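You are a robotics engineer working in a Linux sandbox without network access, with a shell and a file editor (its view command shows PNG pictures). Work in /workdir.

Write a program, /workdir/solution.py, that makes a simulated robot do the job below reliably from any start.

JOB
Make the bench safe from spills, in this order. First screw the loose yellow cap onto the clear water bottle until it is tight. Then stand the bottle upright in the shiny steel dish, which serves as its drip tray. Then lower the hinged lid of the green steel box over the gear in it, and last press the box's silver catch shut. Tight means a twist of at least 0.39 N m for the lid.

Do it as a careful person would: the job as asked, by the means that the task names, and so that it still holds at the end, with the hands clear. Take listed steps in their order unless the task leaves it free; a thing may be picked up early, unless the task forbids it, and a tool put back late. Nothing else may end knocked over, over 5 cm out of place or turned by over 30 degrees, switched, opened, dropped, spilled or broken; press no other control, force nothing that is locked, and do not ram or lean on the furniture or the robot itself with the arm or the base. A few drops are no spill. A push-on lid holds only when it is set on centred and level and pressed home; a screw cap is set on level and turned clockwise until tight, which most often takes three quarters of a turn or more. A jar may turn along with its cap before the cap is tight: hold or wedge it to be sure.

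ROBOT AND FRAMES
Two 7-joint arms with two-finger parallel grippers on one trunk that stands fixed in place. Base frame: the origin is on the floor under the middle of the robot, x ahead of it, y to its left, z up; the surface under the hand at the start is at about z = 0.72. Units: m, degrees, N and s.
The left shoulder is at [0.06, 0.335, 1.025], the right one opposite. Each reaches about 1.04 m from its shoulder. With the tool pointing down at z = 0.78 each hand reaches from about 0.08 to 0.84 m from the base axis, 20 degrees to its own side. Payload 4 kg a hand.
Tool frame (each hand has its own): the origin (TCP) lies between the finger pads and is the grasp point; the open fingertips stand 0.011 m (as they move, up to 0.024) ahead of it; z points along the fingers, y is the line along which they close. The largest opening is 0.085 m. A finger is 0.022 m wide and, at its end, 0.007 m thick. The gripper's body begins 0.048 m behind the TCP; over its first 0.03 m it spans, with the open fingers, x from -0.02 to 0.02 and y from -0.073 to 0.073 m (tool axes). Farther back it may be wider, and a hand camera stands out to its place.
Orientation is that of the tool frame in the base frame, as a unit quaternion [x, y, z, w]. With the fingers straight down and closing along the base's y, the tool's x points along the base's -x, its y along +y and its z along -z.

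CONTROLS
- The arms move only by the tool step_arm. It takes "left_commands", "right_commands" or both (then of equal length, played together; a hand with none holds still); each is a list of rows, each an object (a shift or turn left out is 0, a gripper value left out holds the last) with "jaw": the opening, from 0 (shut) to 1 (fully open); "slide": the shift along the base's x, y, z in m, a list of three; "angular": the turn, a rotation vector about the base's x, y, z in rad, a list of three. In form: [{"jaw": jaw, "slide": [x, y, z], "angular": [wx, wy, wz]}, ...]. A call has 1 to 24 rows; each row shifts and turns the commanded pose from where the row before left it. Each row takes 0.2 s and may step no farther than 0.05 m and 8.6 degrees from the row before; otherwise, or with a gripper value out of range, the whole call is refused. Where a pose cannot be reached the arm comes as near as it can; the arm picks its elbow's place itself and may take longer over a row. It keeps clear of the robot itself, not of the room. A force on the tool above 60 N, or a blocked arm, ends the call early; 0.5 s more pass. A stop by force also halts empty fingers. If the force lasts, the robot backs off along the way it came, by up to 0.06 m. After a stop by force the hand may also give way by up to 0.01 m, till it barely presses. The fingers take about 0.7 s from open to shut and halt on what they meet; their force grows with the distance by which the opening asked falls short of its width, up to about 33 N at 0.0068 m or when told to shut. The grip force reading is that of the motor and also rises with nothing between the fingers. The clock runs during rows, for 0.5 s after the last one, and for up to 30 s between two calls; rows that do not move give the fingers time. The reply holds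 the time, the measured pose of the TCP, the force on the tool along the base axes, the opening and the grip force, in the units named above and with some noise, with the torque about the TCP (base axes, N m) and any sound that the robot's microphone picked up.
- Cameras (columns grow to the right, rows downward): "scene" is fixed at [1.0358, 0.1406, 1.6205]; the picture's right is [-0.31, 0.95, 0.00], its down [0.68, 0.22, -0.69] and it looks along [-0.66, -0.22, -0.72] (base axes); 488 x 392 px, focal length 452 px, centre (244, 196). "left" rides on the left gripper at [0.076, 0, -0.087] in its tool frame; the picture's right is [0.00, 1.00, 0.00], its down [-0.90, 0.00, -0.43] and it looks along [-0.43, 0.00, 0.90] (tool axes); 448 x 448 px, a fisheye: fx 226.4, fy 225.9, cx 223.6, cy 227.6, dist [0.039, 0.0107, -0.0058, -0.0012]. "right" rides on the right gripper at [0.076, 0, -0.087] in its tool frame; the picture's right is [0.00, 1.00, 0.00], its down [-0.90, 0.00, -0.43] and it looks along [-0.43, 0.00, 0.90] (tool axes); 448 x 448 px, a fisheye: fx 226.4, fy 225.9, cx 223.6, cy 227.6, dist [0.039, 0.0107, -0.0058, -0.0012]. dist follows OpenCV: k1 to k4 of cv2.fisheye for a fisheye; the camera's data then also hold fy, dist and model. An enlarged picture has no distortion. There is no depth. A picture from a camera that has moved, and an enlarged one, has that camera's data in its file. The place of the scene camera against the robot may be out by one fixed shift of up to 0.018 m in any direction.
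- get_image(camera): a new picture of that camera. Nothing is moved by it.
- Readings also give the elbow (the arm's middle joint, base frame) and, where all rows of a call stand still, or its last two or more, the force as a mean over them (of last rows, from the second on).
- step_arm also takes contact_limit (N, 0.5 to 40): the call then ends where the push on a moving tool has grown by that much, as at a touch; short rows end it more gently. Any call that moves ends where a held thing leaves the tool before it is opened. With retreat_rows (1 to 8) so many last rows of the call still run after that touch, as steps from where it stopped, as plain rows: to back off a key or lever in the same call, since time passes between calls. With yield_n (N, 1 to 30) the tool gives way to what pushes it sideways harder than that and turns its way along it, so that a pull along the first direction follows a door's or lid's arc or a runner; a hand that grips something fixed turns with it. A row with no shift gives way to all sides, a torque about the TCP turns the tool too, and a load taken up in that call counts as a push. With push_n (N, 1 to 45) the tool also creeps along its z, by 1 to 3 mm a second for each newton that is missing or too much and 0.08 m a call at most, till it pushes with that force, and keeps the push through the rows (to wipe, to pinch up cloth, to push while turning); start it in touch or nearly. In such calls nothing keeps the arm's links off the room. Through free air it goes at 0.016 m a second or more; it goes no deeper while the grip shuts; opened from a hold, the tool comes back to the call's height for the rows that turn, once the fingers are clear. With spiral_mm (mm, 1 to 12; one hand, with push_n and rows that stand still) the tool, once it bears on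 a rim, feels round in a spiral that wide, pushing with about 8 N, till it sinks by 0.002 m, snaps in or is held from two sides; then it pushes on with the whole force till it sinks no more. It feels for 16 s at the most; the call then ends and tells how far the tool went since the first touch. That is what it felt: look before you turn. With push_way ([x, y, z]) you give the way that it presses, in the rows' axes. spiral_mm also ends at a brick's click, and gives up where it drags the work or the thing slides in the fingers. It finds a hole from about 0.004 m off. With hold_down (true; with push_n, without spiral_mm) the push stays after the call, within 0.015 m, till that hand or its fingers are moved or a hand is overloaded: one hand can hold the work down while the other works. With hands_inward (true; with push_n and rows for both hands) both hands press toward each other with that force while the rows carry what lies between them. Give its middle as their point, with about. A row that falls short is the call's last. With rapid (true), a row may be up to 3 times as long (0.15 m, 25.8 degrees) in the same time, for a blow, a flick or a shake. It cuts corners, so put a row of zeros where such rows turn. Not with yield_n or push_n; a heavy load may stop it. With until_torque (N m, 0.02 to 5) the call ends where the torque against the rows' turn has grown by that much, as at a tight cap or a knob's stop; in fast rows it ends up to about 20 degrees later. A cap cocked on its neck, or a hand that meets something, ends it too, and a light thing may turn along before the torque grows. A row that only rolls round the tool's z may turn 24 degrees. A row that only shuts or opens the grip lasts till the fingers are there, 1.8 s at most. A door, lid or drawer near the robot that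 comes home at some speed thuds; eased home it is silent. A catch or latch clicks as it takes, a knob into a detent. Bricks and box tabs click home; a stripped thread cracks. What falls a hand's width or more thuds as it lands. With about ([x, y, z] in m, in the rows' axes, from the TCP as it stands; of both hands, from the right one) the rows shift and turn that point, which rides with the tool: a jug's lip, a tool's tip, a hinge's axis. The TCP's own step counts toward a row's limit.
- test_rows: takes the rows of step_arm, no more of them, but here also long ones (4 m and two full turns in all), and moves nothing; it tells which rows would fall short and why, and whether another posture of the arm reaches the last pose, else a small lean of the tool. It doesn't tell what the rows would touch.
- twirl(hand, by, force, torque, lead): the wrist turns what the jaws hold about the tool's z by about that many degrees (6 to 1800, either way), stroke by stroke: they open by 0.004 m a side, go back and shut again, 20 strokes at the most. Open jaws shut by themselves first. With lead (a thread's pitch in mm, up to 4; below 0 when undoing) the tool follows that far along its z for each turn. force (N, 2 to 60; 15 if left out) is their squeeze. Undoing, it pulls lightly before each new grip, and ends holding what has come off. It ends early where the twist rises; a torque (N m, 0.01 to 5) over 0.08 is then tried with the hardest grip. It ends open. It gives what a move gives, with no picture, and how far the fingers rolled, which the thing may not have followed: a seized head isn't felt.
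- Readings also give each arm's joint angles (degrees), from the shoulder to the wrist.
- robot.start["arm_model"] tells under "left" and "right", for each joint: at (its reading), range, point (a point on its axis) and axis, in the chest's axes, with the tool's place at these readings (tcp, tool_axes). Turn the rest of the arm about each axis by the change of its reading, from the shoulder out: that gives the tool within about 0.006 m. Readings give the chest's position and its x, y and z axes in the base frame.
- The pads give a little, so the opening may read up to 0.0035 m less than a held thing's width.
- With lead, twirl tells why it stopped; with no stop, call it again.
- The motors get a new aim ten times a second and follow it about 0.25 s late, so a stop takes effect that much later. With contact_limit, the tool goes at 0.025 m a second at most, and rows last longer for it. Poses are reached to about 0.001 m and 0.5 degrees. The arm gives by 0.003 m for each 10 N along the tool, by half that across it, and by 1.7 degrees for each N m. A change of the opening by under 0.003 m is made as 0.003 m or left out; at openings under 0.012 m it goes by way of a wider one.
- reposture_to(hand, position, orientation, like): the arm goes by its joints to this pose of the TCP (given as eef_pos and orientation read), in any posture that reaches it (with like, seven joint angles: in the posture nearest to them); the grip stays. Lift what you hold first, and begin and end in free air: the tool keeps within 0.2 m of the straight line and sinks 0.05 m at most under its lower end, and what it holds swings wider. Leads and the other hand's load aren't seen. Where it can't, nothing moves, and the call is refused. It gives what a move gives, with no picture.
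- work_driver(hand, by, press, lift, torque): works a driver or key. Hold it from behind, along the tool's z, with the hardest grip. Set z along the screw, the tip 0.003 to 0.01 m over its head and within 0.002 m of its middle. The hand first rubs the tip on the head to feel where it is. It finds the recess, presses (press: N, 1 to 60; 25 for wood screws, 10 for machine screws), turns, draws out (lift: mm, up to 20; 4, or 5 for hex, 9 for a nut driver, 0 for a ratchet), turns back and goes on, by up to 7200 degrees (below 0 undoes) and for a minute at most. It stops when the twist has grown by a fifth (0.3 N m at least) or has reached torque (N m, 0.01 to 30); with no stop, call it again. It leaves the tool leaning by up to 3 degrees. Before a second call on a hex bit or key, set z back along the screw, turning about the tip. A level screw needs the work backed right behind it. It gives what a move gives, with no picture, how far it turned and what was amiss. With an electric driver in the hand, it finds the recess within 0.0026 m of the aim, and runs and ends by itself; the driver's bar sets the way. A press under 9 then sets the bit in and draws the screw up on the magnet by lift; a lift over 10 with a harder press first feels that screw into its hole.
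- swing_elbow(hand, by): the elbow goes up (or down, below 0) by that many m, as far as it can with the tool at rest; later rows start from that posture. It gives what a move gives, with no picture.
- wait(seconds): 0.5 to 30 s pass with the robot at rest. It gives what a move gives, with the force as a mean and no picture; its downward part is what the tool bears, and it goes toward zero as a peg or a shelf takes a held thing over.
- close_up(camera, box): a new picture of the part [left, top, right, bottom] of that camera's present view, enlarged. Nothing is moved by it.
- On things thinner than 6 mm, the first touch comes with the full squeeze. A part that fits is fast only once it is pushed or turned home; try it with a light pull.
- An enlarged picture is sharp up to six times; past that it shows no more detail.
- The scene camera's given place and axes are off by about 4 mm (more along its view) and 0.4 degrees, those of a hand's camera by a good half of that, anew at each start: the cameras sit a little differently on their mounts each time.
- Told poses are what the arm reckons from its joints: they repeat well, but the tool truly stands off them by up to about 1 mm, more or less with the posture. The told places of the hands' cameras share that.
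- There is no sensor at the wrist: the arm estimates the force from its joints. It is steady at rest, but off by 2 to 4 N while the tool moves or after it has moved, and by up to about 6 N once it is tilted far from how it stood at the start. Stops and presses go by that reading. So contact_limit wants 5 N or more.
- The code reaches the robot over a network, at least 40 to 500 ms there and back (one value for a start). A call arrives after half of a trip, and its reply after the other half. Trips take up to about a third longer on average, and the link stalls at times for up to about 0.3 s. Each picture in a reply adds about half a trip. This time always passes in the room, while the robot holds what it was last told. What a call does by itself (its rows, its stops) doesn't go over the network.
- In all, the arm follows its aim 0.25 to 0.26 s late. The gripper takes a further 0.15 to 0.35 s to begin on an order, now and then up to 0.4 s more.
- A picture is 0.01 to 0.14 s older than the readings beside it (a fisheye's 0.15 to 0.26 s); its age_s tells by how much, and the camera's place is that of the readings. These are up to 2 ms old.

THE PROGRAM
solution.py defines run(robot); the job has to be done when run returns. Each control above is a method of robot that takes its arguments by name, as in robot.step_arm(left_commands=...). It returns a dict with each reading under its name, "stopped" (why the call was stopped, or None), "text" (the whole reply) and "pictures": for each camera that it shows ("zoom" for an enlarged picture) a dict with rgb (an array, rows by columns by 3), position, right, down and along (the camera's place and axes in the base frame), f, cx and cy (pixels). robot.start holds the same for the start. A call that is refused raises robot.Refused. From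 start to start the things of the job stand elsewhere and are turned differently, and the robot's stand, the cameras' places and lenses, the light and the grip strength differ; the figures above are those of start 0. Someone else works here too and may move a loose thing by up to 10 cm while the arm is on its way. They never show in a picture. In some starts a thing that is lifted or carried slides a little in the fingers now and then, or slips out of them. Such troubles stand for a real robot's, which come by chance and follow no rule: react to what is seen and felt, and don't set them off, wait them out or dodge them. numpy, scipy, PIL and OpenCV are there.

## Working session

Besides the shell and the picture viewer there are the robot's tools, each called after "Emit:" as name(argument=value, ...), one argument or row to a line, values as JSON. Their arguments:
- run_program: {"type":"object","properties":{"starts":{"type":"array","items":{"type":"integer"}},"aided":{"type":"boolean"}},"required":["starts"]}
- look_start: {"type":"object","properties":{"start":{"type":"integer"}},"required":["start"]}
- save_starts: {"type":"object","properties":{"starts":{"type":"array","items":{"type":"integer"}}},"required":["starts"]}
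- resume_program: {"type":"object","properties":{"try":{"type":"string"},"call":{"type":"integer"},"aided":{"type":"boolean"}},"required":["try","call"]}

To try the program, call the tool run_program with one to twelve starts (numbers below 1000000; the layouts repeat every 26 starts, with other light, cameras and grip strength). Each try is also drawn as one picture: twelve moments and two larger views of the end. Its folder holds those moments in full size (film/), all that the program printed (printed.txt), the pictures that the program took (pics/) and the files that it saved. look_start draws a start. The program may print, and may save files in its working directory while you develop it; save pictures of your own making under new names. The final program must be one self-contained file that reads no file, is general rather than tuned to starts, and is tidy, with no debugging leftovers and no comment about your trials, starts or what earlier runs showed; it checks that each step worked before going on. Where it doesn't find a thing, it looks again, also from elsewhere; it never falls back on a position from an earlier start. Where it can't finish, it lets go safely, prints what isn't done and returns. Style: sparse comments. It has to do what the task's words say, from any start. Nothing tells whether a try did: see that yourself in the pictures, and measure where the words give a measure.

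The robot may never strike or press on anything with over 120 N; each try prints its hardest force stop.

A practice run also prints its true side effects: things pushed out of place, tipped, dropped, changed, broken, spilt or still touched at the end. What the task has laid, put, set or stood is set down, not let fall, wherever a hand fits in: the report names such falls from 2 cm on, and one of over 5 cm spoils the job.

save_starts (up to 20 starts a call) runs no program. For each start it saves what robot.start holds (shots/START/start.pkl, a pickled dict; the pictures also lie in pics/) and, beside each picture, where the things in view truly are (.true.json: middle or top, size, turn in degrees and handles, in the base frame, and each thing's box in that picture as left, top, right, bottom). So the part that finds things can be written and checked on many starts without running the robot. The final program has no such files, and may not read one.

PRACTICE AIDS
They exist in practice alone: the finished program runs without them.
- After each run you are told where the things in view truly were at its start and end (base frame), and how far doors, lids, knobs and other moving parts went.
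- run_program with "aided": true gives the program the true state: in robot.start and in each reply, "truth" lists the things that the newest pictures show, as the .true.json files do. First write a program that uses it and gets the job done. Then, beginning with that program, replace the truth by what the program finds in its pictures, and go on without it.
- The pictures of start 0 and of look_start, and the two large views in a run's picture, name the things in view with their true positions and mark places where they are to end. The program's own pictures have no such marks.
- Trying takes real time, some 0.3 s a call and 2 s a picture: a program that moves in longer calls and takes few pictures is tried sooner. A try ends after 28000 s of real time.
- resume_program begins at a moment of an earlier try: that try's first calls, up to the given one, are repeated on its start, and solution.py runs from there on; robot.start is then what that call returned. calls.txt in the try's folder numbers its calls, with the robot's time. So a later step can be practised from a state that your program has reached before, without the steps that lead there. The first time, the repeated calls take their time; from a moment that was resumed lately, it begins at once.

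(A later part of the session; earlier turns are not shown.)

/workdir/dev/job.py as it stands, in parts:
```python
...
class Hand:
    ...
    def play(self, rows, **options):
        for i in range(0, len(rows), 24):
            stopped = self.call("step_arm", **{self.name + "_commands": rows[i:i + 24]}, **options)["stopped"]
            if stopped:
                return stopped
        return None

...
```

```bash
cd /workdir; awk '/pick_cap/{f=1} f' runs/023_start26/dev.txt | grep -v "grip_bottle\|measure_neck\|locate_bottle\|CALL.*survey\|q 0.[0-6]" | sed 's/step_arm //; s/the force on the tool changed by as much as was asked.*/touch/; s/pick_cap\///' | head -90 | cut -c1-230
```

```text
CALL 67 pick_cap left t 86.0 [0.4197, -0.1793, 1.0012] w 0.0524 F [-0.1, 0.3, -0.1] j [52, 47, -8, 43, 6, 90, 77] 
CALL 68 pick_cap left t 87.5 [0.4691, -0.0494, 1.0009] w 0.0524 F [0.2, 0.8, -0.6] j [36, 37, -14, 64, 8, 80, 117] 
CALL 69 look_at_cap left t 89.1 [0.4704, -0.0504, 0.8699] w 0.0524 F [1.5, -0.3, 0.1] j [36, 44, -12, 76, 10, 62, 115] 
FIT look_at_cap/measure_cap 37 yellow [ 0.469  -0.0489  0.7273] d [-0.7  0.9  0.8] rot [0. 0. 0.] q 1.00
CALL 72 look_at_cap left t 91.0 [0.4691, -0.049, 0.7949] w 0.0524 F [-0.7, 0.0, 0.1] j [36, 49, -12, 81, 11, 51, 113] 
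FIT look_at_cap/measure_cap 39 yellow [ 0.4687 -0.0491  0.7272] d [-0.6 -0.2  0.7] rot [0. 0. 0.] q 1.00
CALL 75 look_at_cap left t 92.7 [0.4691, -0.0485, 0.7696] w 0.0524 F [0.2, 0.2, 0.1] j [36, 52, -12, 82, 12, 48, 113] 
FIT look_at_cap/measure_cap 41 yellow [ 0.4689 -0.0489  0.7272] d [-0.1  0.1  0.7] rot [0. 0. 0.] q 1.00
CALL 78 pick_cap left t 94.4 [0.4688, -0.0483, 0.7646] w 0.0524 F [-1.2, -1.1, 1.9] j [36, 52, -12, 82, 12, 48, 113] 
CALL 79 pick_cap left t 98.5 [0.4691, -0.049, 0.7402] w 0.0524 F [-0.2, -0.4, 2.3] j [36, 54, -11, 82, 13, 45, 113] EXTRA ["stopped in row 17 (left hand): touch
CALL 80 pick_cap left t 99.4 [0.4689, -0.0482, 0.7437] w 0.0524 F [0.5, -0.6, -0.3] j [36, 54, -11, 82, 13, 45, 113] 
CALL 81 shut_on_cap left t 101.4 [0.469, -0.0486, 0.744] w 0.0313 F [0.7, -0.2, -0.6] j [36, 54, -11, 82, 13, 46, 113] 
CALL 82 pick_cap left t 103.6 [0.4687, -0.0481, 0.8877] w 0.0 F [0.2, -0.2, -0.4] j [34, 42, -15, 76, 11, 63, 114] EXTRA ['stopped in row 8 (left hand): the held thing left the tool; the commanded pose is now the measured one']
PRINT Trying to screw the cap on: the left hand was stopped in row 8 (left hand): the held thing left the tool; the commanded pose is now the measured one
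CALL 83 free_left left t 105.2 [0.4687, -0.0482, 0.8877] w 0.0471 F [0.2, -0.1, -0.4] j [35, 42, -15, 76, 11, 64, 114] 
CALL 84 free_left left t 106.7 [0.4688, -0.0477, 0.9479] w 0.0471 F [0.9, 1.2, 0.1] j [34, 39, -16, 70, 11, 72, 115] 
CALL 85 free_left left t 108.4 [0.4685, -0.0479, 1.0794] w 0.0471 F [0.0, -0.1, -0.8] j [38, 34, -16, 55, 14, 90, 114] 
CALL 86 free_left left t 109.9 [0.4686, -0.0479, 1.0797] w 0.0851 F [0.1, 0.1, -0.8] j [38, 34, -16, 55, 14, 90, 114] 
TRUE lid [546.0, -28.0, 726.0, 180.0]
FIT lower_bottle/carry_bottle/bottle_in_hand/measure_label 43 green [ 0.4206 -0.1807  0.8354] d [ 0.  -0.5 -0.1] rot [-0.  -0.9  0. ] q 0.85
CALL 89 lower_bottle/carry_bottle right t 111.8 [0.4205, -0.1801, 0.8427] w 0.0584 F [0.4, 0.5, -6.0] j [-18, 55, -14, 96, -35, 74, -31] 
TRUE water bottle [419.0, -176.0, 834.0, 1.0]
FIT lower_bottle/bottle_in_hand/measure_label 45 green [ 0.4204 -0.1805  0.8426] d [-0.1 -0.4 -0.1] rot [-0.  -0.7  0. ] q 0.90
CALL 92 lower_bottle right t 114.5 [0.4208, -0.1793, 0.836] w 0.0584 F [-2.6, 0.0, -3.4] j [-18, 56, -14, 96, -35, 73, -31] EXTRA ["stopped in row 6 (right hand): touch
CALL 93 release_bottle right t 115.8 [0.4208, -0.1793, 0.8361] w 0.0683 F [-1.4, -0.5, 0.7] j [-18, 56, -14, 96, -35, 73, -30] 
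CALL 94 release_bottle right t 117.3 [0.4208, -0.1793, 0.836] w 0.0851 F [-1.4, -0.5, 0.6] j [-18, 56, -14, 96, -35, 73, -30] 
CALL 95 free_right right t 118.3 [0.4208, -0.1793, 0.836] w 0.0851 F [-1.4, -0.4, 0.7] j [-18, 56, -14, 96, -35, 73, -30] 
CALL 96 back_off_bottle right t 120.2 [0.469, -0.2672, 0.8765] w 0.0851 F [-0.8, 0.9, -2.0] j [-24, 56, -11, 80, -30, 90, -34] 
CALL 97 free_right right t 122.9 [0.4698, -0.2673, 1.0787] w 0.0851 F [-0.2, -1.0, -0.4] j [-24, 41, -12, 70, -36, 111, -49] 
TRUE water bottle [421.0, -176.0, 826.0, 0.0]
FIT survey/search_cap/measure_cap 48 yellow [ 0.5415 -0.0229  0.7374] d [-2.5  7.1 10.9] rot [0. 0. 0.] q 0.99
FIT survey/measure_box 48 olive [0.5696 0.2002 0.79  ] d [-0.4  0.2  0. ] rot [ 0.  0. -0.] q 0.84
FIT survey/search_bottle/measure_bottle/measure_top 50 yellow [ 0.4176 -0.1769  0.9229] d [-0.4 -0.9  3.4] rot [0. 0. 0.] q 0.93
CALL 140 pick_cap left t 198.1 [0.4217, -0.1759, 1.0014] w 0.052 F [0.7, 0.2, -1.6] j [53, 47, -5, 44, 4, 89, 79] 
CALL 141 pick_cap left t 199.9 [0.5453, -0.0291, 1.0002] w 0.052 F [1.1, -0.2, -0.2] j [34, 44, -6, 50, 4, 87, 96] 
CALL 142 look_at_cap left t 201.5 [0.5449, -0.0292, 0.8705] w 0.052 F [-0.1, 1.0, 0.3] j [34, 49, -5, 64, 4, 67, 96] 
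FIT look_at_cap/measure_cap 70 yellow [ 0.5451 -0.0273  0.7304] d [0.  1.8 3.9] rot [0. 0. 0.] q 0.97
CALL 145 look_at_cap left t 203.4 [0.5462, -0.026, 0.7944] w 0.052 F [0.0, 0.9, 0.5] j [34, 54, -5, 69, 5, 57, 96] 
FIT look_at_cap/measure_cap 72 yellow [ 0.545  -0.0274  0.729 ] d [-1.  -1.1  2.5] rot [0. 0. 0.] q 1.00
CALL 148 tip_cap left t 206.2 [0.5463, -0.0259, 1.0004] w 0.052 F [0.1, 0.2, -0.8] j [34, 43, -6, 51, 4, 86, 97] 
CALL 149 tip_cap left t 210.3 [0.5422, -0.0269, 0.7802] w 0.052 F [-0.1, 0.7, -0.9] j [68, 51, 29, 103, 35, 10, 93] 
CALL 150 tip_cap left t 214.5 [0.542, -0.0273, 0.7467] w 0.052 F [-0.5, 0.7, -0.8] j [70, 56, 31, 103, 35, 5, 90] 
CALL 151 tip_cap/shut_on_cap left t 216.3 [0.5421, -0.0264, 0.7464] w 0.0315 F [0.3, 1.1, -1.3] j [69, 56, 31, 103, 35, 4, 90] 
CALL 152 tip_cap left t 217.8 [0.5418, -0.026, 0.7814] w 0.0315 F [0.8, -0.4, -2.6] j [68, 50, 29, 103, 36, 9, 92] 
CALL 153 tip_cap left t 223.4 [0.458, -0.0162, 1.0009] w 0.0313 F [0.7, -0.3, -0.2] j [43, 32, 4, 72, -2, 77, 54] 
CALL 154 tip_cap left t 227.3 [0.3973, -0.0081, 0.8094] w 0.0313 F [0.8, 0.6, 0.3] j [54, 39, 14, 99, -13, 43, -3] 
CALL 155 tip_cap left t 230.3 [0.398, -0.0083, 0.7654] w 0.0313 F [-0.6, 1.0, -3.1] j [74, 62, 18, 143, -19, -70, -28] 
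CALL 156 tip_cap left t 233.9 [0.3961, -0.008, 0.7414] w 0.0313 F [0.4, 0.8, -0.6] j [74, 67, 16, 142, -21, -72, -29] EXTRA ["stopped in row 15 (left hand): touch
CALL 157 tip_cap left t 235.3 [0.3963, -0.0081, 0.7416] w 0.04 F [0.7, 1.7, -1.0] j [74, 66, 16, 142, -20, -72, -29] 
CALL 158 tip_cap left t 236.8 [0.3963, -0.0074, 0.7898] w 0.04 F [0.6, 0.5, -3.3] j [74, 56, 18, 144, -19, -66, -25] 
CALL 159 tip_cap left t 241.4 [0.4134, -0.0197, 0.9981] w 0.04 F [0.5, -0.1, -0.5] j [50, 28, 9, 79, -4, 74, -11] 
CALL 160 pick_cap left t 243.5 [0.4137, -0.0193, 0.9989] w 0.052 F [-0.2, -0.7, -0.6] j [50, 28, 9, 79, -4, 74, -11] 
CALL 161 pick_cap left t 247.0 [0.4141, -0.0169, 1.0002] w 0.052 F [0.0, 0.3, 0.7] j [35, 28, -15, 78, 7, 74, 85] 
CALL 162 look_at_cap left t 248.6 [0.4139, -0.019, 0.8711] w 0.052 F [0.0, 1.1, -0.9] j [36, 37, -14, 90, 10, 54, 82] 
TRUE lid [413.0, -20.0, 736.0, 90.0]
FIT look_at_cap/measure_cap 74 yellow [ 0.4113 -0.0192  0.7371] d [-2.7 -1.2  1.1] rot [-0.8 -0.  -0. ] q 0.88
FIT look_at_cap/measure_cap 74 yellow [ 0.4114 -0.0191  0.7369] d [-2.6 -1.1  0.9] rot [29.1 -0.   0. ] q 0.88
FIT look_at_cap/measure_cap 74 yellow [ 0.4114 -0.0191  0.737 ] d [-2.6 -1.1  1. ] rot [59.1  0.   0. ] q 0.88
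FIT look_at_cap/measure_cap 74 yellow [ 0.4126 -0.0192  0.7353] d [-1.4 -1.2 -0.7] rot [-60.6   0.   -0. ] q 0.95
FIT look_at_cap/measure_cap 74 yellow [ 0.4126 -0.0192  0.7353] d [-1.4 -1.2 -0.7] rot [-30.6   0.   -0. ] q 0.95
CALL 165 look_at_cap left t 250.8 [0.4123, -0.019, 0.7941] w 0.052 F [1.1, 0.6, -0.2] j [37, 43, -12, 95, 13, 43, 80] 
FIT look_at_cap/measure_cap 76 yellow [ 0.4113 -0.0193  0.7361] d [-1.2  0.1  0.1] rot [-1.6 -0.  -0. ] q 0.85
FIT look_at_cap/measure_cap 76 yellow [ 0.4113 -0.0192  0.736 ] d [-1.1  0.2 -0. ] rot [28.3  0.   0. ] q 0.85
FIT look_at_cap/measure_cap 76 yellow [ 0.4113 -0.0192  0.7359] d [-1.1  0.2 -0.1] rot [58.2 -0.   0. ] q 0.85
FIT look_at_cap/measure_cap 76 yellow [ 0.4124 -0.0194  0.7353] d [-0.  -0.1 -0.7] rot [-31.3   0.   -0. ] q 0.95
CALL 168 tip_cap left t 254.1 [0.4118, -0.0196, 1.0009] w 0.052 F [-0.2, -0.5, -1.2] j [35, 28, -16, 78, 8, 74, 84] 
CALL 169 tip_cap left t 259.6 [0.4282, -0.028, 0.7824] w 0.052 F [0.4, -0.5, 1.2] j [41, 71, 1, 42, -7, 101, -9] 
CALL 170 tip_cap left t 264.0 [0.4259, -0.0275, 0.7479] w 0.052 F [-1.0, -0.1, 2.0] j [41, 74, 1, 42, -7, 99, -9] 
CALL 171 tip_cap/shut_on_cap left t 266.1 [0.4259, -0.0275, 0.7479] w 0.0313 F [-0.9, -0.2, 2.0] j [41, 74, 1, 42, -7, 99, -9] 
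CALL 172 tip_cap left t 267.6 [0.4268, -0.028, 0.7834] w 0.0313 F [-0.2, 0.1, 0.1] j [41, 71, 1, 42, -7, 102, -9] 
CALL 173 tip_cap left t 272.2 [0.4029, -0.0123, 0.769] w 0.0313 F [0.6, 1.0, -1.2] j [47, 61, 2, 145, 0, -81, -2] 
CALL 174 tip_cap left t 274.9 [0.4031, -0.0119, 0.7546] w 0.0 F [1.0, -0.1, -0.3] j [46, 64, 2, 144, 1, -84, -2] EXTRA ['stopped in row 9 (left hand): the held thing left the tool; the commanded pose is now the measured one']
CALL 175 tip_cap left t 276.5 [0.4032, -0.0119, 0.7545] w 0.04 F [0.5, -0.6, -2.7] j [46, 64, 2, 144, 1, -84, -2] 
CALL 176 tip_cap left t 278.3 [0.4041, -0.0118, 0.7901] w 0.04 F [0.2, 0.8, -3.1] j [13, 70, -42, 145, -12, -83, 41] 
CALL 177 tip_cap left t 282.6 [0.4104, -0.0198, 1.0001] w 0.04 F [0.7, 0.1, -1.6] j [11, 43, -68, 78, -140, -84, 149] 
CALL 178 pick_cap left t 284.0 [0.411, -0.0204, 0.9996] w 0.052 F [1.0, 0.1, -0.7] j [11, 43, -68, 78, -140, -84, 149] 
CALL 179 pick_cap left t 286.4 [0.4113, -0.0203, 0.9993] w 0.052 F [0.9, -0.5, 0.5] j [13, 72, -115, 78, -104, -118, 175] EXTRA ['left hand out of reach, approached as far as the arm can: row 7 (row 7: joint 6, 7 at its end (1 is 
CALL 180 pick_cap left t 287.4 [0.4106, -0.0199, 0.9993] w 0.052 F [0.7, 0.3, 0.6] j [13, 72, -115, 78, -104, -118, 176] EXTRA ['left hand out of reach, approached as far as the arm can: row 1 (row 1: joint 6, 7 at its end (1 is a
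PRINT Trying to screw the cap on: the left hand cannot reach [ 0.412 -0.02   1.   ]
CALL 181 free_left left t 288.3 [0.4106, -0.0199, 0.9992] w 0.052 F [0.6, 0.5, 0.8] j [13, 72, -115, 78, -104, -118, 176] 
CALL 182 free_left left t 289.4 [0.4082, -0.02, 1.0106] w 0.052 F [-0.6, 0.4, -2.1] j [14, 71, -115, 77, -104, -118, 175] EXTRA ['left hand out of reach, approached as far as the arm can: row 2 (row 2: joint 6, 7 at its end (1 is 
CALL 183 free_left left t 290.4 [0.4073, -0.0192, 1.0157] w 0.052 F [0.1, 0.0, -1.6] j [13, 70, -114, 77, -106, -117, 175] EXTRA ['left hand out of reach, approached as far as the arm can: row 1 (row 1: joint 6, 7 at its end (1 is
CALL 184 free_left left t 291.3 [0.4063, -0.0189, 1.0197] w 0.052 F [0.3, 0.4, -1.2] j [13, 69, -115, 76, -106, -118, 175] EXTRA ['left hand out of reach, approached as far as the arm can: row 1 (row 1: joint 6, 7 at its end (1 is
PRINT Trying to take the left hand clear: the left hand cannot reach [ 0.408 -0.02   1.08 ]
TRUE lid [416.0, -18.0, 726.0, 0.0]
FIT lower_bottle/carry_bottle/bottle_in_hand/measure_label 78 green [ 0.4211 -0.1777  0.835 ] d [ 0.  -0.4 -0.2] rot [-0.  -0.4 -0. ] q 0.90
CALL 187 lower_bottle/carry_bottle right t 293.0 [0.421, -0.1765, 0.8422] w 0.0584 F [-1.1, 0.4, -6.2] j [-37, 67, -49, 95, -7, 64, -58] 
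TRUE water bottle [421.0, -175.0, 834.0, 0.0]
FIT lower_bottle/bottle_in_hand/measure_label 80 green [ 0.4207 -0.1766  0.8426] d [-0.3 -0.1  0.4] rot [-0.  -0.1 -0. ] q 0.92
CALL 190 lower_bottle right t 295.7 [0.4216, -0.1767, 0.8353] w 0.0584 F [-1.8, -0.4, -1.9] j [-37, 68, -48, 94, -7, 64, -57] EXTRA ["stopped in row 6 (right hand): touch
```

```bash
cd /workdir; awk '/measure_neck/{f=1} f{print} /PRINT/{exit}' runs/023_start21/dev.txt | grep -v "pick_cap" | sed 's/step_arm //; s/the force on the tool changed by as much as was asked.*/touch/; s/seat_cap\///' | cut -c1-170; grep "TRUE water" runs/023_start21/dev.txt | head -12
```

```text
CALL 57 measure_neck left t 79.8 [0.5376, -0.0075, 1.022] w 0.0851 F [-1.9, 1.5, -2.1] j [44, 42, 24, 52, -16, 90, -34] 
CALL 58 measure_neck left t 81.7 [0.5498, -0.0605, 1.0012] w 0.0851 F [-1.5, 1.2, -0.7] j [48, 49, 30, 42, -22, 93, -74] 
FIT measure_neck 31 yellow [ 0.5487 -0.0591  0.9147] d [-1.6  1.3 -4.8] rot [0. 0. 0.] q 0.79
CALL 61 measure_neck left t 88.2 [0.5496, -0.0605, 0.9991] w 0.0851 F [-1.6, 2.7, 1.1] j [38, 48, -3, 42, 2, 90, 96] 
FIT measure_neck 33 yellow [ 0.5504 -0.0556  0.9149] d [ 0.1  4.8 -4.6] rot [0. 0. 0.] q 0.88
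CALL 80 seat_cap left t 115.1 [0.5493, -0.0572, 0.9996] w 0.0317 F [-2.0, 1.8, -0.5] j [38, 48, -2, 43, 1, 90, 96] 
TRUE lid [549.0, -57.0, 982.0, 0.0]
FIT line_up_cap/cap_in_hand 41 yellow [ 0.547  -0.0583  0.9862] d [-2.3 -1.1  4.6] rot [ 0.  -0.6  0. ] q 0.78
FIT line_up_cap 41 yellow [ 0.5499 -0.0573  0.9195] d [0.4 0.  0. ] rot [0. 0. 0.] q 0.88
CALL 83 line_up_cap left t 118.0 [0.5527, -0.0571, 0.9666] w 0.0317 F [-2.0, 1.2, 0.9] j [37, 48, -2, 47, 2, 85, 96] 
TRUE lid [552.0, -57.0, 949.0, 0.0]
FIT line_up_cap/cap_in_hand 43 yellow [ 0.5505 -0.0576  0.9532] d [-2.2 -0.5  4.6] rot [ 0.  -0.9  0. ] q 0.75
FIT line_up_cap 43 yellow [ 0.5498 -0.057   0.9195] d [0.3 0.4 0. ] rot [0. 0. 0.] q 0.81
CALL 86 line_up_cap left t 120.0 [0.5519, -0.056, 0.9679] w 0.0317 F [-0.4, 2.4, 0.3] j [37, 48, -2, 48, 2, 84, 96] 
FIT line_up_cap/cap_in_hand 45 yellow [ 0.5499 -0.0564  0.9539] d [-2.  -0.4  4. ] rot [ 0.  -0.6 -0. ] q 0.78
FIT line_up_cap 45 yellow [ 0.5498 -0.0572  0.9195] d [ 0.2  0.1 -0. ] rot [0. 0. 0.] q 0.79
CALL 89 line_up_cap left t 122.2 [0.5518, -0.057, 0.9671] w 0.0317 F [-1.4, 2.9, -0.4] j [37, 48, -2, 48, 2, 84, 96] 
FIT line_up_cap/cap_in_hand 47 yellow [ 0.5496 -0.0574  0.9531] d [-2.2 -0.4  4. ] rot [ 0. -1. -0.] q 0.78
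FIT line_up_cap 47 yellow [ 0.55   -0.0569  0.9195] d [ 0.4  0.5 -0. ] rot [0. 0. 0.] q 0.81
CALL 92 line_up_cap left t 124.3 [0.552, -0.0559, 0.9682] w 0.0317 F [-1.0, 2.5, 0.1] j [37, 48, -2, 47, 2, 85, 96] 
FIT line_up_cap/cap_in_hand 49 yellow [ 0.5503 -0.0565  0.954 ] d [-1.8 -0.6  3.8] rot [ 0.  -0.7 -0. ] q 0.78
FIT line_up_cap 49 yellow [ 0.5501 -0.057   0.9195] d [ 0.6  0.4 -0. ] rot [0. 0. 0.] q 0.79
CALL 95 line_up_cap left t 126.4 [0.5514, -0.0569, 0.9671] w 0.0317 F [-1.1, 1.8, -0.1] j [37, 48, -2, 48, 2, 84, 96] 
CALL 96 seat_cap left t 129.1 [0.5523, -0.0573, 0.9576] w 0.0317 F [-1.8, 1.1, -0.4] j [37, 48, -2, 48, 2, 83, 96] EXTRA ["stopped in row 9 (left hand): touch
CALL 97 seat_cap left t 130.3 [0.552, -0.057, 0.9718] w 0.0317 F [-2.0, 0.0, -1.7] j [37, 48, -2, 47, 2, 85, 96] 
TRUE lid [552.0, -57.0, 953.0, 0.0]
FIT line_up_cap/cap_in_hand 51 yellow [ 0.5504 -0.0579  0.9572] d [-1.6 -0.9  3.4] rot [-0.  -0.3  0. ] q 0.78
FIT line_up_cap 51 yellow [ 0.5501 -0.0573  0.9195] d [ 0.5  0.1 -0. ] rot [0. 0. 0.] q 0.79
CALL 100 line_up_cap left t 132.4 [0.552, -0.0561, 0.9684] w 0.0317 F [-1.3, 1.5, -1.4] j [37, 48, -2, 47, 2, 85, 96] 
TRUE lid [552.0, -56.0, 950.0, 0.0]
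FIT line_up_cap/cap_in_hand 53 yellow [ 0.5497 -0.0566  0.9541] d [-2.3 -0.5  3.7] rot [-0.  -0.5  0. ] q 0.76
FIT line_up_cap 53 yellow [ 0.5497 -0.057   0.9195] d [ 0.2  0.3 -0. ] rot [0. 0. 0.] q 0.79
CALL 103 seat_cap left t 136.0 [0.5519, -0.0562, 0.9578] w 0.0317 F [-1.4, 2.5, 0.2] j [37, 48, -3, 49, 2, 83, 96] EXTRA ["stopped in row 9 (left hand): touch
CALL 104 seat_cap left t 137.2 [0.5516, -0.0561, 0.9716] w 0.0317 F [-1.0, 1.7, -0.4] j [37, 48, -3, 47, 2, 85, 96] 
TRUE lid [551.0, -56.0, 954.0, 0.0]
FIT line_up_cap/cap_in_hand 55 yellow [ 0.5497 -0.0568  0.9575] d [-1.9 -0.6  3.9] rot [ 0.  -0.5 -0. ] q 0.79
FIT line_up_cap 55 yellow [ 0.55   -0.0572  0.9195] d [ 0.5  0.2 -0. ] rot [0. 0. 0.] q 0.79
CALL 107 line_up_cap left t 139.3 [0.5515, -0.0561, 0.9678] w 0.0317 F [-1.1, 1.9, -1.3] j [37, 48, -3, 48, 2, 84, 96] 
TRUE lid [552.0, -56.0, 949.0, 0.0]
FIT line_up_cap/cap_in_hand 57 yellow [ 0.5497 -0.0567  0.9535] d [-1.8 -0.6  3.7] rot [ 0.  -0.8  0. ] q 0.76
FIT line_up_cap 57 yellow [ 0.5501 -0.0569  0.9195] d [ 0.5  0.4 -0. ] rot [0. 0. 0.] q 0.79
CALL 110 seat_cap left t 142.8 [0.5524, -0.0566, 0.9576] w 0.0317 F [-1.2, 0.3, 0.0] j [37, 48, -3, 49, 2, 83, 96] EXTRA ["stopped in row 8 (left hand): touch
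CALL 111 seat_cap left t 148.9 [0.5498, -0.0567, 0.9512] w 0.0317 F [0.2, 1.5, -0.7] j [37, 48, -3, 51, 2, 81, 96] EXTRA ['the left tool went since the first touch: [-0.0
CALL 112 seat_cap left t 150.9 [0.5498, -0.0567, 0.9641] w 0.0317 F [-2.1, 1.6, -0.6] j [37, 48, -3, 49, 3, 83, 96] 
PRINT Trying to screw the cap on: the cap does not go onto the neck
TRUE water bottle [686.0, -154.0, 826.0, 0.0]
TRUE water bottle [689.0, -155.0, 827.0, 0.0]
TRUE water bottle [689.0, -156.0, 841.0, 0.0]
TRUE water bottle [642.0, -124.0, 842.0, 0.0]
TRUE water bottle [596.0, -93.0, 842.0, 1.0]
TRUE water bottle [549.0, -62.0, 841.0, 1.0]
TRUE water bottle [550.0, -61.0, 835.0, 1.0]
TRUE water bottle [550.0, -58.0, 826.0, 0.0]
TRUE water bottle [550.0, -58.0, 834.0, 2.0]
TRUE water bottle [550.0, -61.0, 826.0, 0.0]
TRUE water bottle [550.0, -60.0, 833.0, 0.0]
TRUE water bottle [551.0, -60.0, 826.0, 0.0]
```

```bash
cd /workdir && ls && cat build.sh && wc -l dev/vision.py dev/job.py dev/logger.py && cat dev/vision.py
```

```text
__pycache__
build.sh
dev
mont.py
pics
runs
shots
show.py
solution.py
start0
tab.py
#!/bin/sh
cd /workdir
if [ "$1" = final ]; then cat dev/vision.py dev/job.py > solution.py; else cat dev/vision.py dev/job.py dev/logger.py > solution.py; fi
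python3 -m py_compile solution.py && wc -l solution.py
  357 dev/vision.py
  802 dev/job.py
   43 dev/logger.py
 1202 total
"""Cap the water bottle, stand it in the steel dish, then shut and latch the green box."""
import cv2
import numpy as np
from scipy.optimize import least_squares
from scipy.spatial.transform import Rotation as Rot

TABLE = 0.72
UP = np.array([0.0, 0.0, 1.0])

# Sizes of the things; heights are above their own foot.
CAP_R, CAP_H = 0.016, 0.013
CAP_PROFILE = [(0.0159, -0.0065), (0.0155, 0.0038), (0.0145, 0.006)]
RING_R, RING_H, RING_Z = 0.0157, 0.005, 0.1995
BOTTLE_R, LABEL_Z = 0.032, (0.0645, 0.1125)
GRIP_Z = 0.115
CAP_TIGHT, CAP_SEATED, CAP_ON_RIM = 0.0105, 0.0135, 0.020   # the cap's middle above the neck ring
DISH_R, DISH_H, DISH_FLOOR = 0.074, 0.042, 0.014
# The box's frame lies in the middle of its hinge, with x pointing to the back.
BOX_H, BOX_DEPTH, BOX_HALF = 0.070, 0.161, 0.117
LID_OPEN, TAB_REACH, TAB_END = 105.0, 0.175, 0.084
CATCH_X = -0.169

GRID_STEP = 0.002
GRID = np.stack(np.meshgrid(np.arange(0.24, 1.0, GRID_STEP), np.arange(-0.64, 0.5, GRID_STEP),
                            indexing="ij"), -1)


def unit(v):
    return v / (np.linalg.norm(v, axis=-1, keepdims=True) + 1e-12)


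def at_height(p, z):
    return np.array([p[0], p[1], z])


def about_z(degrees):
    return Rot.from_euler("z", degrees, degrees=True)


def placed(pose, points):
    """Points of a thing in the base frame; a pose is a position followed by a rotation vector."""
    return pose[:3] + Rot.from_rotvec(pose[3:]).apply(points)


def level(position, yaw=0.0):
    return np.r_[position, 0.0, 0.0, np.radians(yaw)]


# ---------------------------------------------------------------- pictures

def project(pic, points):
    d = np.asarray(points, float) - pic["position"]
    x, y, z = d @ pic["right"], d @ pic["down"], d @ pic["along"]
    if pic.get("model") == "fisheye":
        r = np.hypot(x, y) + 1e-12
        t = np.minimum(np.arctan2(r, z), 1.5)
        scale = t * np.polyval([*pic["dist"][::-1], 1.0], t * t) / r
    else:
        scale = 1.0 / np.maximum(z, 1e-3)
    return np.stack([pic["cx"] + pic["f"] * x * scale, pic["cy"] + pic.get("fy", pic["f"]) * y * scale], -1)


def on_plane(pic, point, z):
    """Where the line of sight through a point meets the height z."""
    sight = point - pic["position"]
    return pic["position"] + sight * (z - pic["position"][2]) / sight[2]


def inside(pic, uv, margin=2):
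    h, w = pic["rgb"].shape[:2]
    ok = (uv[..., 0] > margin) & (uv[..., 0] < w - margin) & (uv[..., 1] > margin) & (uv[..., 1] < h - margin)
    if pic.get("model") == "fisheye":
        ok &= np.hypot(uv[..., 0] - pic["cx"], uv[..., 1] - pic["cy"]) < 1.12 * pic["f"] - margin
    return ok


def sample(image, uv):
    uv = uv.astype(np.float32)
    return cv2.remap(image, uv[..., 0], uv[..., 1], cv2.INTER_LINEAR, borderMode=cv2.BORDER_REPLICATE)


def channels(pic):
    return cv2.split(cv2.GaussianBlur(pic["rgb"].astype(np.float32), (0, 0), 0.6))


def yellow(pic):
    r, g, b = channels(pic)
    return np.clip((np.minimum(r, 1.3 * g) - b - 2 * np.maximum(g - r, 0)) / (r + 30) / 0.55, 0, 1.2)


def green(pic):
    r, g, b = channels(pic)
    return np.clip((g - np.maximum(r, b)) / (g + 30) / 0.3, 0, 1.2)


def olive(pic):
    r, g, b = channels(pic)
    tint = np.clip((g - b - 2 * np.maximum(r - g, 0) - np.maximum(g - 1.5 * r, 0)) / (g + 12) / 0.25, 0, 1)
    return tint * np.clip((230 - g) / 50, 0, 1)


def not_olive(pic):
    return 1 - olive(pic)


def warmth(pic):
    r, g, b = channels(pic)
    return (r - b) / (r + b + 30)


def brightness(pic):
    return np.log(sum(channels(pic)) / 3 + 20)


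# ---------------------------------------------------------------- searching the bench

def top_view(pic, image, z):
    """The image laid onto the plane at height z, and where it has data."""
    uv = project(pic, np.dstack([GRID, np.full(GRID.shape[:2], z)]))
    return sample(image, uv), inside(pic, uv)


def band_mean(image, inner, outer, bearing=0.0, spread=np.pi):
    n = int(outer / GRID_STEP) + 1
    i, j = np.mgrid[-n:n + 1, -n:n + 1] * GRID_STEP
    r = np.hypot(i, j)
    sector = np.cos(np.arctan2(j, i) - bearing) >= np.cos(spread)
    kernel = ((r >= inner) & (r <= outer) & sector).astype(np.float32)
    return cv2.filter2D(image.astype(np.float32), -1, kernel / kernel.sum())


def cap_score(pic, z):
    y, seen = top_view(pic, np.minimum(yellow(pic), 1), z)
    y *= seen
    sectors = np.sort([band_mean(y, 0.004, 0.015, k * np.pi / 4, np.pi / 8) for k in range(8)], 0)
    return (sectors[:3].mean(0) - 1.5 * band_mean(y, 0.027, 0.035)).clip(0)


def ring_score(pic):
    y, seen = top_view(pic, np.sqrt(np.clip(yellow(pic) - 0.1, 0, 0.6)), TABLE + RING_Z)
    y *= seen
    sectors = np.sort([band_mean(y, 0.011, 0.017, k * np.pi / 4, np.pi / 8) for k in range(8)], 0)
    return (sectors[1:4].mean(0) - 0.4 * band_mean(y, 0, 0.005) - 0.7 * band_mean(y, 0.025, 0.031)).clip(0)


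def dish_score(pic):
    """A round rim of the right size about a floor that is neither bluer nor much darker than the mat."""
    image, seen = top_view(pic, brightness(pic), TABLE + DISH_H)
    gx, gy = np.gradient(cv2.GaussianBlur(image, (0, 0), 1.0))
    weight = seen / (gx * gx + gy * gy + 0.04 ** 2)
    n = int(DISH_R / GRID_STEP) + 4
    i, j = np.mgrid[-n:n + 1, -n:n + 1]
    band = np.abs(np.hypot(i, j) * GRID_STEP - DISH_R) < 0.004
    angle = 2 * np.arctan2(j, i)
    rim = sum(cv2.filter2D((part * weight).astype(np.float32), -1, (wave * band / band.sum()).astype(np.float32))
              for part, wave in ((gx * gx - gy * gy, np.cos(angle)), (2 * gx * gy, np.sin(angle))))
    tint, _ = top_view(pic, np.clip(warmth(pic), -0.15, 0.1), TABLE + DISH_H * 0.7)
    warmer, lighter = (band_mean(v, 0, 0.06) - band_mean(v, 0.085, 0.1) for v in (tint, image))
    return rim.clip(0) * np.clip(1 + warmer / 0.025, 0, 1) * np.clip(2 + lighter / 0.2, 0, 1)


def bare_mat(pic):
    """Where the bench shows nothing but its grey mat."""
    smooth = cv2.GaussianBlur(pic["rgb"].astype(np.float32), (0, 0), 2)
    colour, seen = top_view(pic, np.log(smooth + 15), TABLE)
    off = colour - np.median(colour[seen], 0)
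    return seen & (np.ptp(off, axis=-1) < 0.12) & (np.abs(off.mean(-1)) < 0.5)


def peaks(score, z, least, near=None, within=0.14, count=3):
    """The best places of a score over the bench."""
    score = score.copy()
    if near is not None:
        score[np.linalg.norm(GRID - near[:2], axis=-1) > within] = 0
    found = []
    while len(found) < count and score.max() > least:
        xy = GRID[np.unravel_index(score.argmax(), score.shape)]
        found.append(at_height(xy, z))
        score[np.linalg.norm(GRID - xy, axis=-1) < 0.03] = 0
    return found


# ---------------------------------------------------------------- outlines
# An outline gives, for an eye in the thing's own frame, edge points with their directions along and outward.

def circle(radius, z, angles, axial):
    radial = np.c_[np.cos(angles), np.sin(angles), 0 * angles]
    return np.stack([radius * radial + z * UP, np.cross(UP, radial), radial + axial * UP], 1)


def line(a, b, outward, count=14):
    a, b = np.array(a, float), np.array(b, float)
    return np.array([[a + s * (b - a), unit(b - a), outward] for s in np.linspace(0.05, 0.95, count)])


def round_thing(profile, sector=(0, 180)):
    """The silhouette of a turned shape, given by (radius, height) from the bottom up; sector counts from the eye."""
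    profile = np.array(profile)
    walls = np.r_[[[0, -1]], unit(np.diff(profile, axis=0)[:, ::-1] * [1, -1]), [[0, 1]]]
    off = np.radians(np.arange(sector[0] + 2.5, sector[1], 5))
    off = np.r_[-off, off]

    def outline(eye):
        bearing, away = np.arctan2(eye[1], eye[0]), np.hypot(eye[0], eye[1])
        parts = []
        for (r, z), below, above in zip(profile, walls, walls[1:]):
            if z > profile[0, 1] or eye[2] > z:
                sight = np.c_[away * np.cos(off) - r, np.full(len(off), eye[2] - z)]
                radial, axial = below + above
                parts.append(circle(r, z, bearing + off[(sight @ below > 0) != (sight @ above > 0)], axial / radial))
        if away > 2 * abs(eye[2]):
            (r, low), (_, high) = profile[0], profile[-1]
            for a in bearing + np.arccos(min(1.0, r / away)) * np.array([-1, 1]):
                out = np.array([np.cos(a), np.sin(a), 0])
                parts.append(line(r * out + low * UP, r * out + high * UP, out, 5))
        return np.concatenate(parts)
    return outline


cap_outline = round_thing(CAP_PROFILE)
cap_top_outline = round_thing(CAP_PROFILE, sector=(85, 180))
capped_outline = round_thing([(RING_R, -CAP_TIGHT - RING_H / 2), *CAP_PROFILE[1:]])
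ring_outline = round_thing([(RING_R, -RING_H / 2), (RING_R, RING_H / 2)], sector=(0, 105))


def label_outline(eye):
    """The label's green borders, about the place where the bottle is gripped."""
    angles = np.arctan2(eye[1], eye[0]) + np.radians(np.arange(-60, 61, 4))
    parts = [circle(BOTTLE_R, z - GRIP_Z, angles, 0) for z in LABEL_Z]
    parts[0][:, 2], parts[1][:, 2] = -UP, UP
    return np.concatenate(parts)


def dish_outline(eye):
    return circle(DISH_R, 0.0, np.radians(np.arange(0, 360, 4)), 0)


def box_outline(lid_angle):
    def outline(eye):
        t = np.radians(lid_angle)
        e = np.array([-np.cos(t), 0, np.sin(t)])
        side, back = np.array([0.0, 1, 0]), np.array([1.0, 0, 0])
        shut = lid_angle < 1
        top = 0.003 * UP if shut else 0 * UP
        front = -BOX_DEPTH * back + (top if eye[0] > -BOX_DEPTH else -BOX_H * UP)
        parts = [line(front - BOX_HALF * side, front + BOX_HALF * side, -back, 24)]
        for s in (-1, 1):
            edge = s * BOX_HALF * side + (top if s * eye[1] < BOX_HALF else -BOX_H * UP)
            parts.append(line(edge, edge - BOX_DEPTH * back, s * side))
            if not shut:
                parts.append(line(s * BOX_HALF * side, s * BOX_HALF * side + BOX_DEPTH * e, s * side))
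        if shut:
            parts.append(line(top - 0.002 * back - BOX_HALF * side, top - 0.002 * back + BOX_HALF * side, back))
        else:
            parts.append(line(0.1625 * e - BOX_HALF * side, 0.1625 * e + 0.035 * side, e, 20))
        return np.concatenate(parts)
    return outline


def tongue_outline(eye):
    """The part of the shut catch that lies over the lid, about the catch's pivot."""
    sides = [line((0.0095, w, 0), (0.0175, w, 0), (0, np.sign(w), 0), 10) for w in (-0.005, 0.005)]
    return np.concatenate([*sides, line((0.021, -0.002, 0), (0.021, 0.002, 0), (1, 0, 0), 4)])


def edge_normals(pic, outline, pose):
    turn = Rot.from_rotvec(pose[3:])
    edges = outline(turn.inv().apply(pic["position"] - pose[:3]))
    points = placed(pose, edges[:, 0])
    uv = project(pic, points)
    along = unit(project(pic, points + 1e-4 * turn.apply(edges[:, 1])) - uv)
    normal = along[:, ::-1] * [1, -1]
    normal *= np.sign(np.sum(normal * (project(pic, points + 1e-4 * turn.apply(edges[:, 2])) - uv), 1))[:, None]
    nudged = project(pic, points + 1e-4 * unit(np.cross(points - pic["position"], turn.apply(edges[:, 1]))))
    scale = np.abs(np.sum((nudged - uv) * normal, 1)) / 1e-4
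    keep = inside(pic, uv, 5)
    return edges[keep, 0], uv[keep], along[keep], normal[keep], scale[keep], len(edges)


def fit(pics, feature, outline, start, sigma, reaches, contrast=0.3, either_way=False):
    """Pulls an outline onto the edges in the pictures; gives the pose and the share of it that was found.

    sigma tells how far the pose may be off in the thing's own axes, reaches how far to search in each round."""
    images = [feature(pic) for pic in pics]
    sigma = np.array(sigma, float)
    free = np.flatnonzero(sigma)
    steps = np.linspace(-1.25, 1.25, 51)
    x, share = np.zeros(len(free)), 0.0

    def pose_of(x):
        change = np.zeros(6)
        change[free] = x * sigma[free]
        return np.r_[placed(start, change[:3]), (Rot.from_rotvec(start[3:]) * Rot.from_rotvec(change[3:])).as_rotvec()]

    for reach in reaches:
        found, total = [], 0
        for pic, image in zip(pics, images):
            points, uv, along, normal, scale, count = edge_normals(pic, outline, pose_of(x))
            total += count
            if len(points) == 0:
                continue
            span = np.maximum(reach * scale, 3.0)[:, None]
            track = uv[:, None] + (span * steps)[..., None] * normal[:, None]
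            profile = np.mean([sample(image, track + k * 0.2 * span[..., None] * along[:, None])
                               for k in (-1, -0.5, 0, 0.5, 1)], 0)
            drop = profile[:, :-10] - profile[:, 10:]
            slope = sum(profile[:, 5 - k:46 - k] - profile[:, 5 + k:46 + k] for k in range(1, 6))
            if either_way:
                drop, slope = np.abs(drop), np.abs(slope)
            best = (slope * (1 - 0.3 * steps[5:-5] ** 2)).argmax(1)
            weight = np.clip(drop[np.arange(len(best)), best] / contrast - 0.5, 0, 1)
            target = uv + span * steps[5 + best][:, None] * normal
            found.append((pic, points, normal / (0.15 * span), target, weight))
        if not found:
            return pose_of(x), 0.0
        weights = np.concatenate([f[4] for f in found])

        def misses(x):
            return np.concatenate([np.sum((project(pic, placed(pose_of(x), points)) - target) * normal, 1)
                                   for pic, points, normal, target, _ in found])

        def residuals(x):
            r = misses(x)
            return np.r_[0.4 * weights * np.sign(r) * np.sqrt(np.log1p(r * r)), x]

        x = least_squares(residuals, x, max_nfev=30).x
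        share = np.sum((weights > 0.4) & (np.abs(misses(x)) < 2)) / total
    return pose_of(x), share


def looks_hollow(pic, cap):
    """Whether a cap that lies flat is dark inside its rim all round, as it is with the open side up."""
    angles = np.radians(np.arange(0, 360, 10))
    rings = np.array([circle(r, CAP_H / 2, angles, 0)[:, 0] for r in np.arange(0.004, 0.0161, 0.0005)])
    shade = sample(channels(pic)[0], project(pic, cap + rings))
    return np.mean(shade[:-8].min(0) < 0.72 * shade[-8:].max(0)) > 0.7


def search_box(pics, lid_angle):
    """A rough pose of the box: where its outline has olive inside and none outside."""
    images = [cv2.GaussianBlur(olive(pic), (0, 0), 1.5) for pic in pics]
    mass = sum(band_mean(np.multiply(*top_view(pic, image, TABLE + BOX_H)), 0, 0.13)
               for pic, image in zip(pics, images))
    middle = GRID[np.unravel_index(mass.argmax(), mass.shape)]
    shifts = np.mgrid[-0.14:0.141:0.01, -0.12:0.121:0.01, 0:1].reshape(3, -1).T
    best = (-np.inf, None)
    for yaw in range(-45, 46, 5):
        guess = level(at_height(middle, TABLE + BOX_H), yaw)
        score = 0
        for pic, image in zip(pics, images):
            edges = box_outline(lid_angle)(about_z(-yaw).apply(pic["position"] - guess[:3]))
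            for way in (-1, 1):
                uv = project(pic, placed(guess, edges[:, 0] + way * 0.01 * edges[:, 2]) + shifts[:, None])
                score = score - way * (sample(image, uv) * inside(pic, uv)).mean(1)
        if score.max() > best[0]:
            best = (score.max(), level(guess[:3] + shifts[score.argmax()], yaw))
    return best[1]
```

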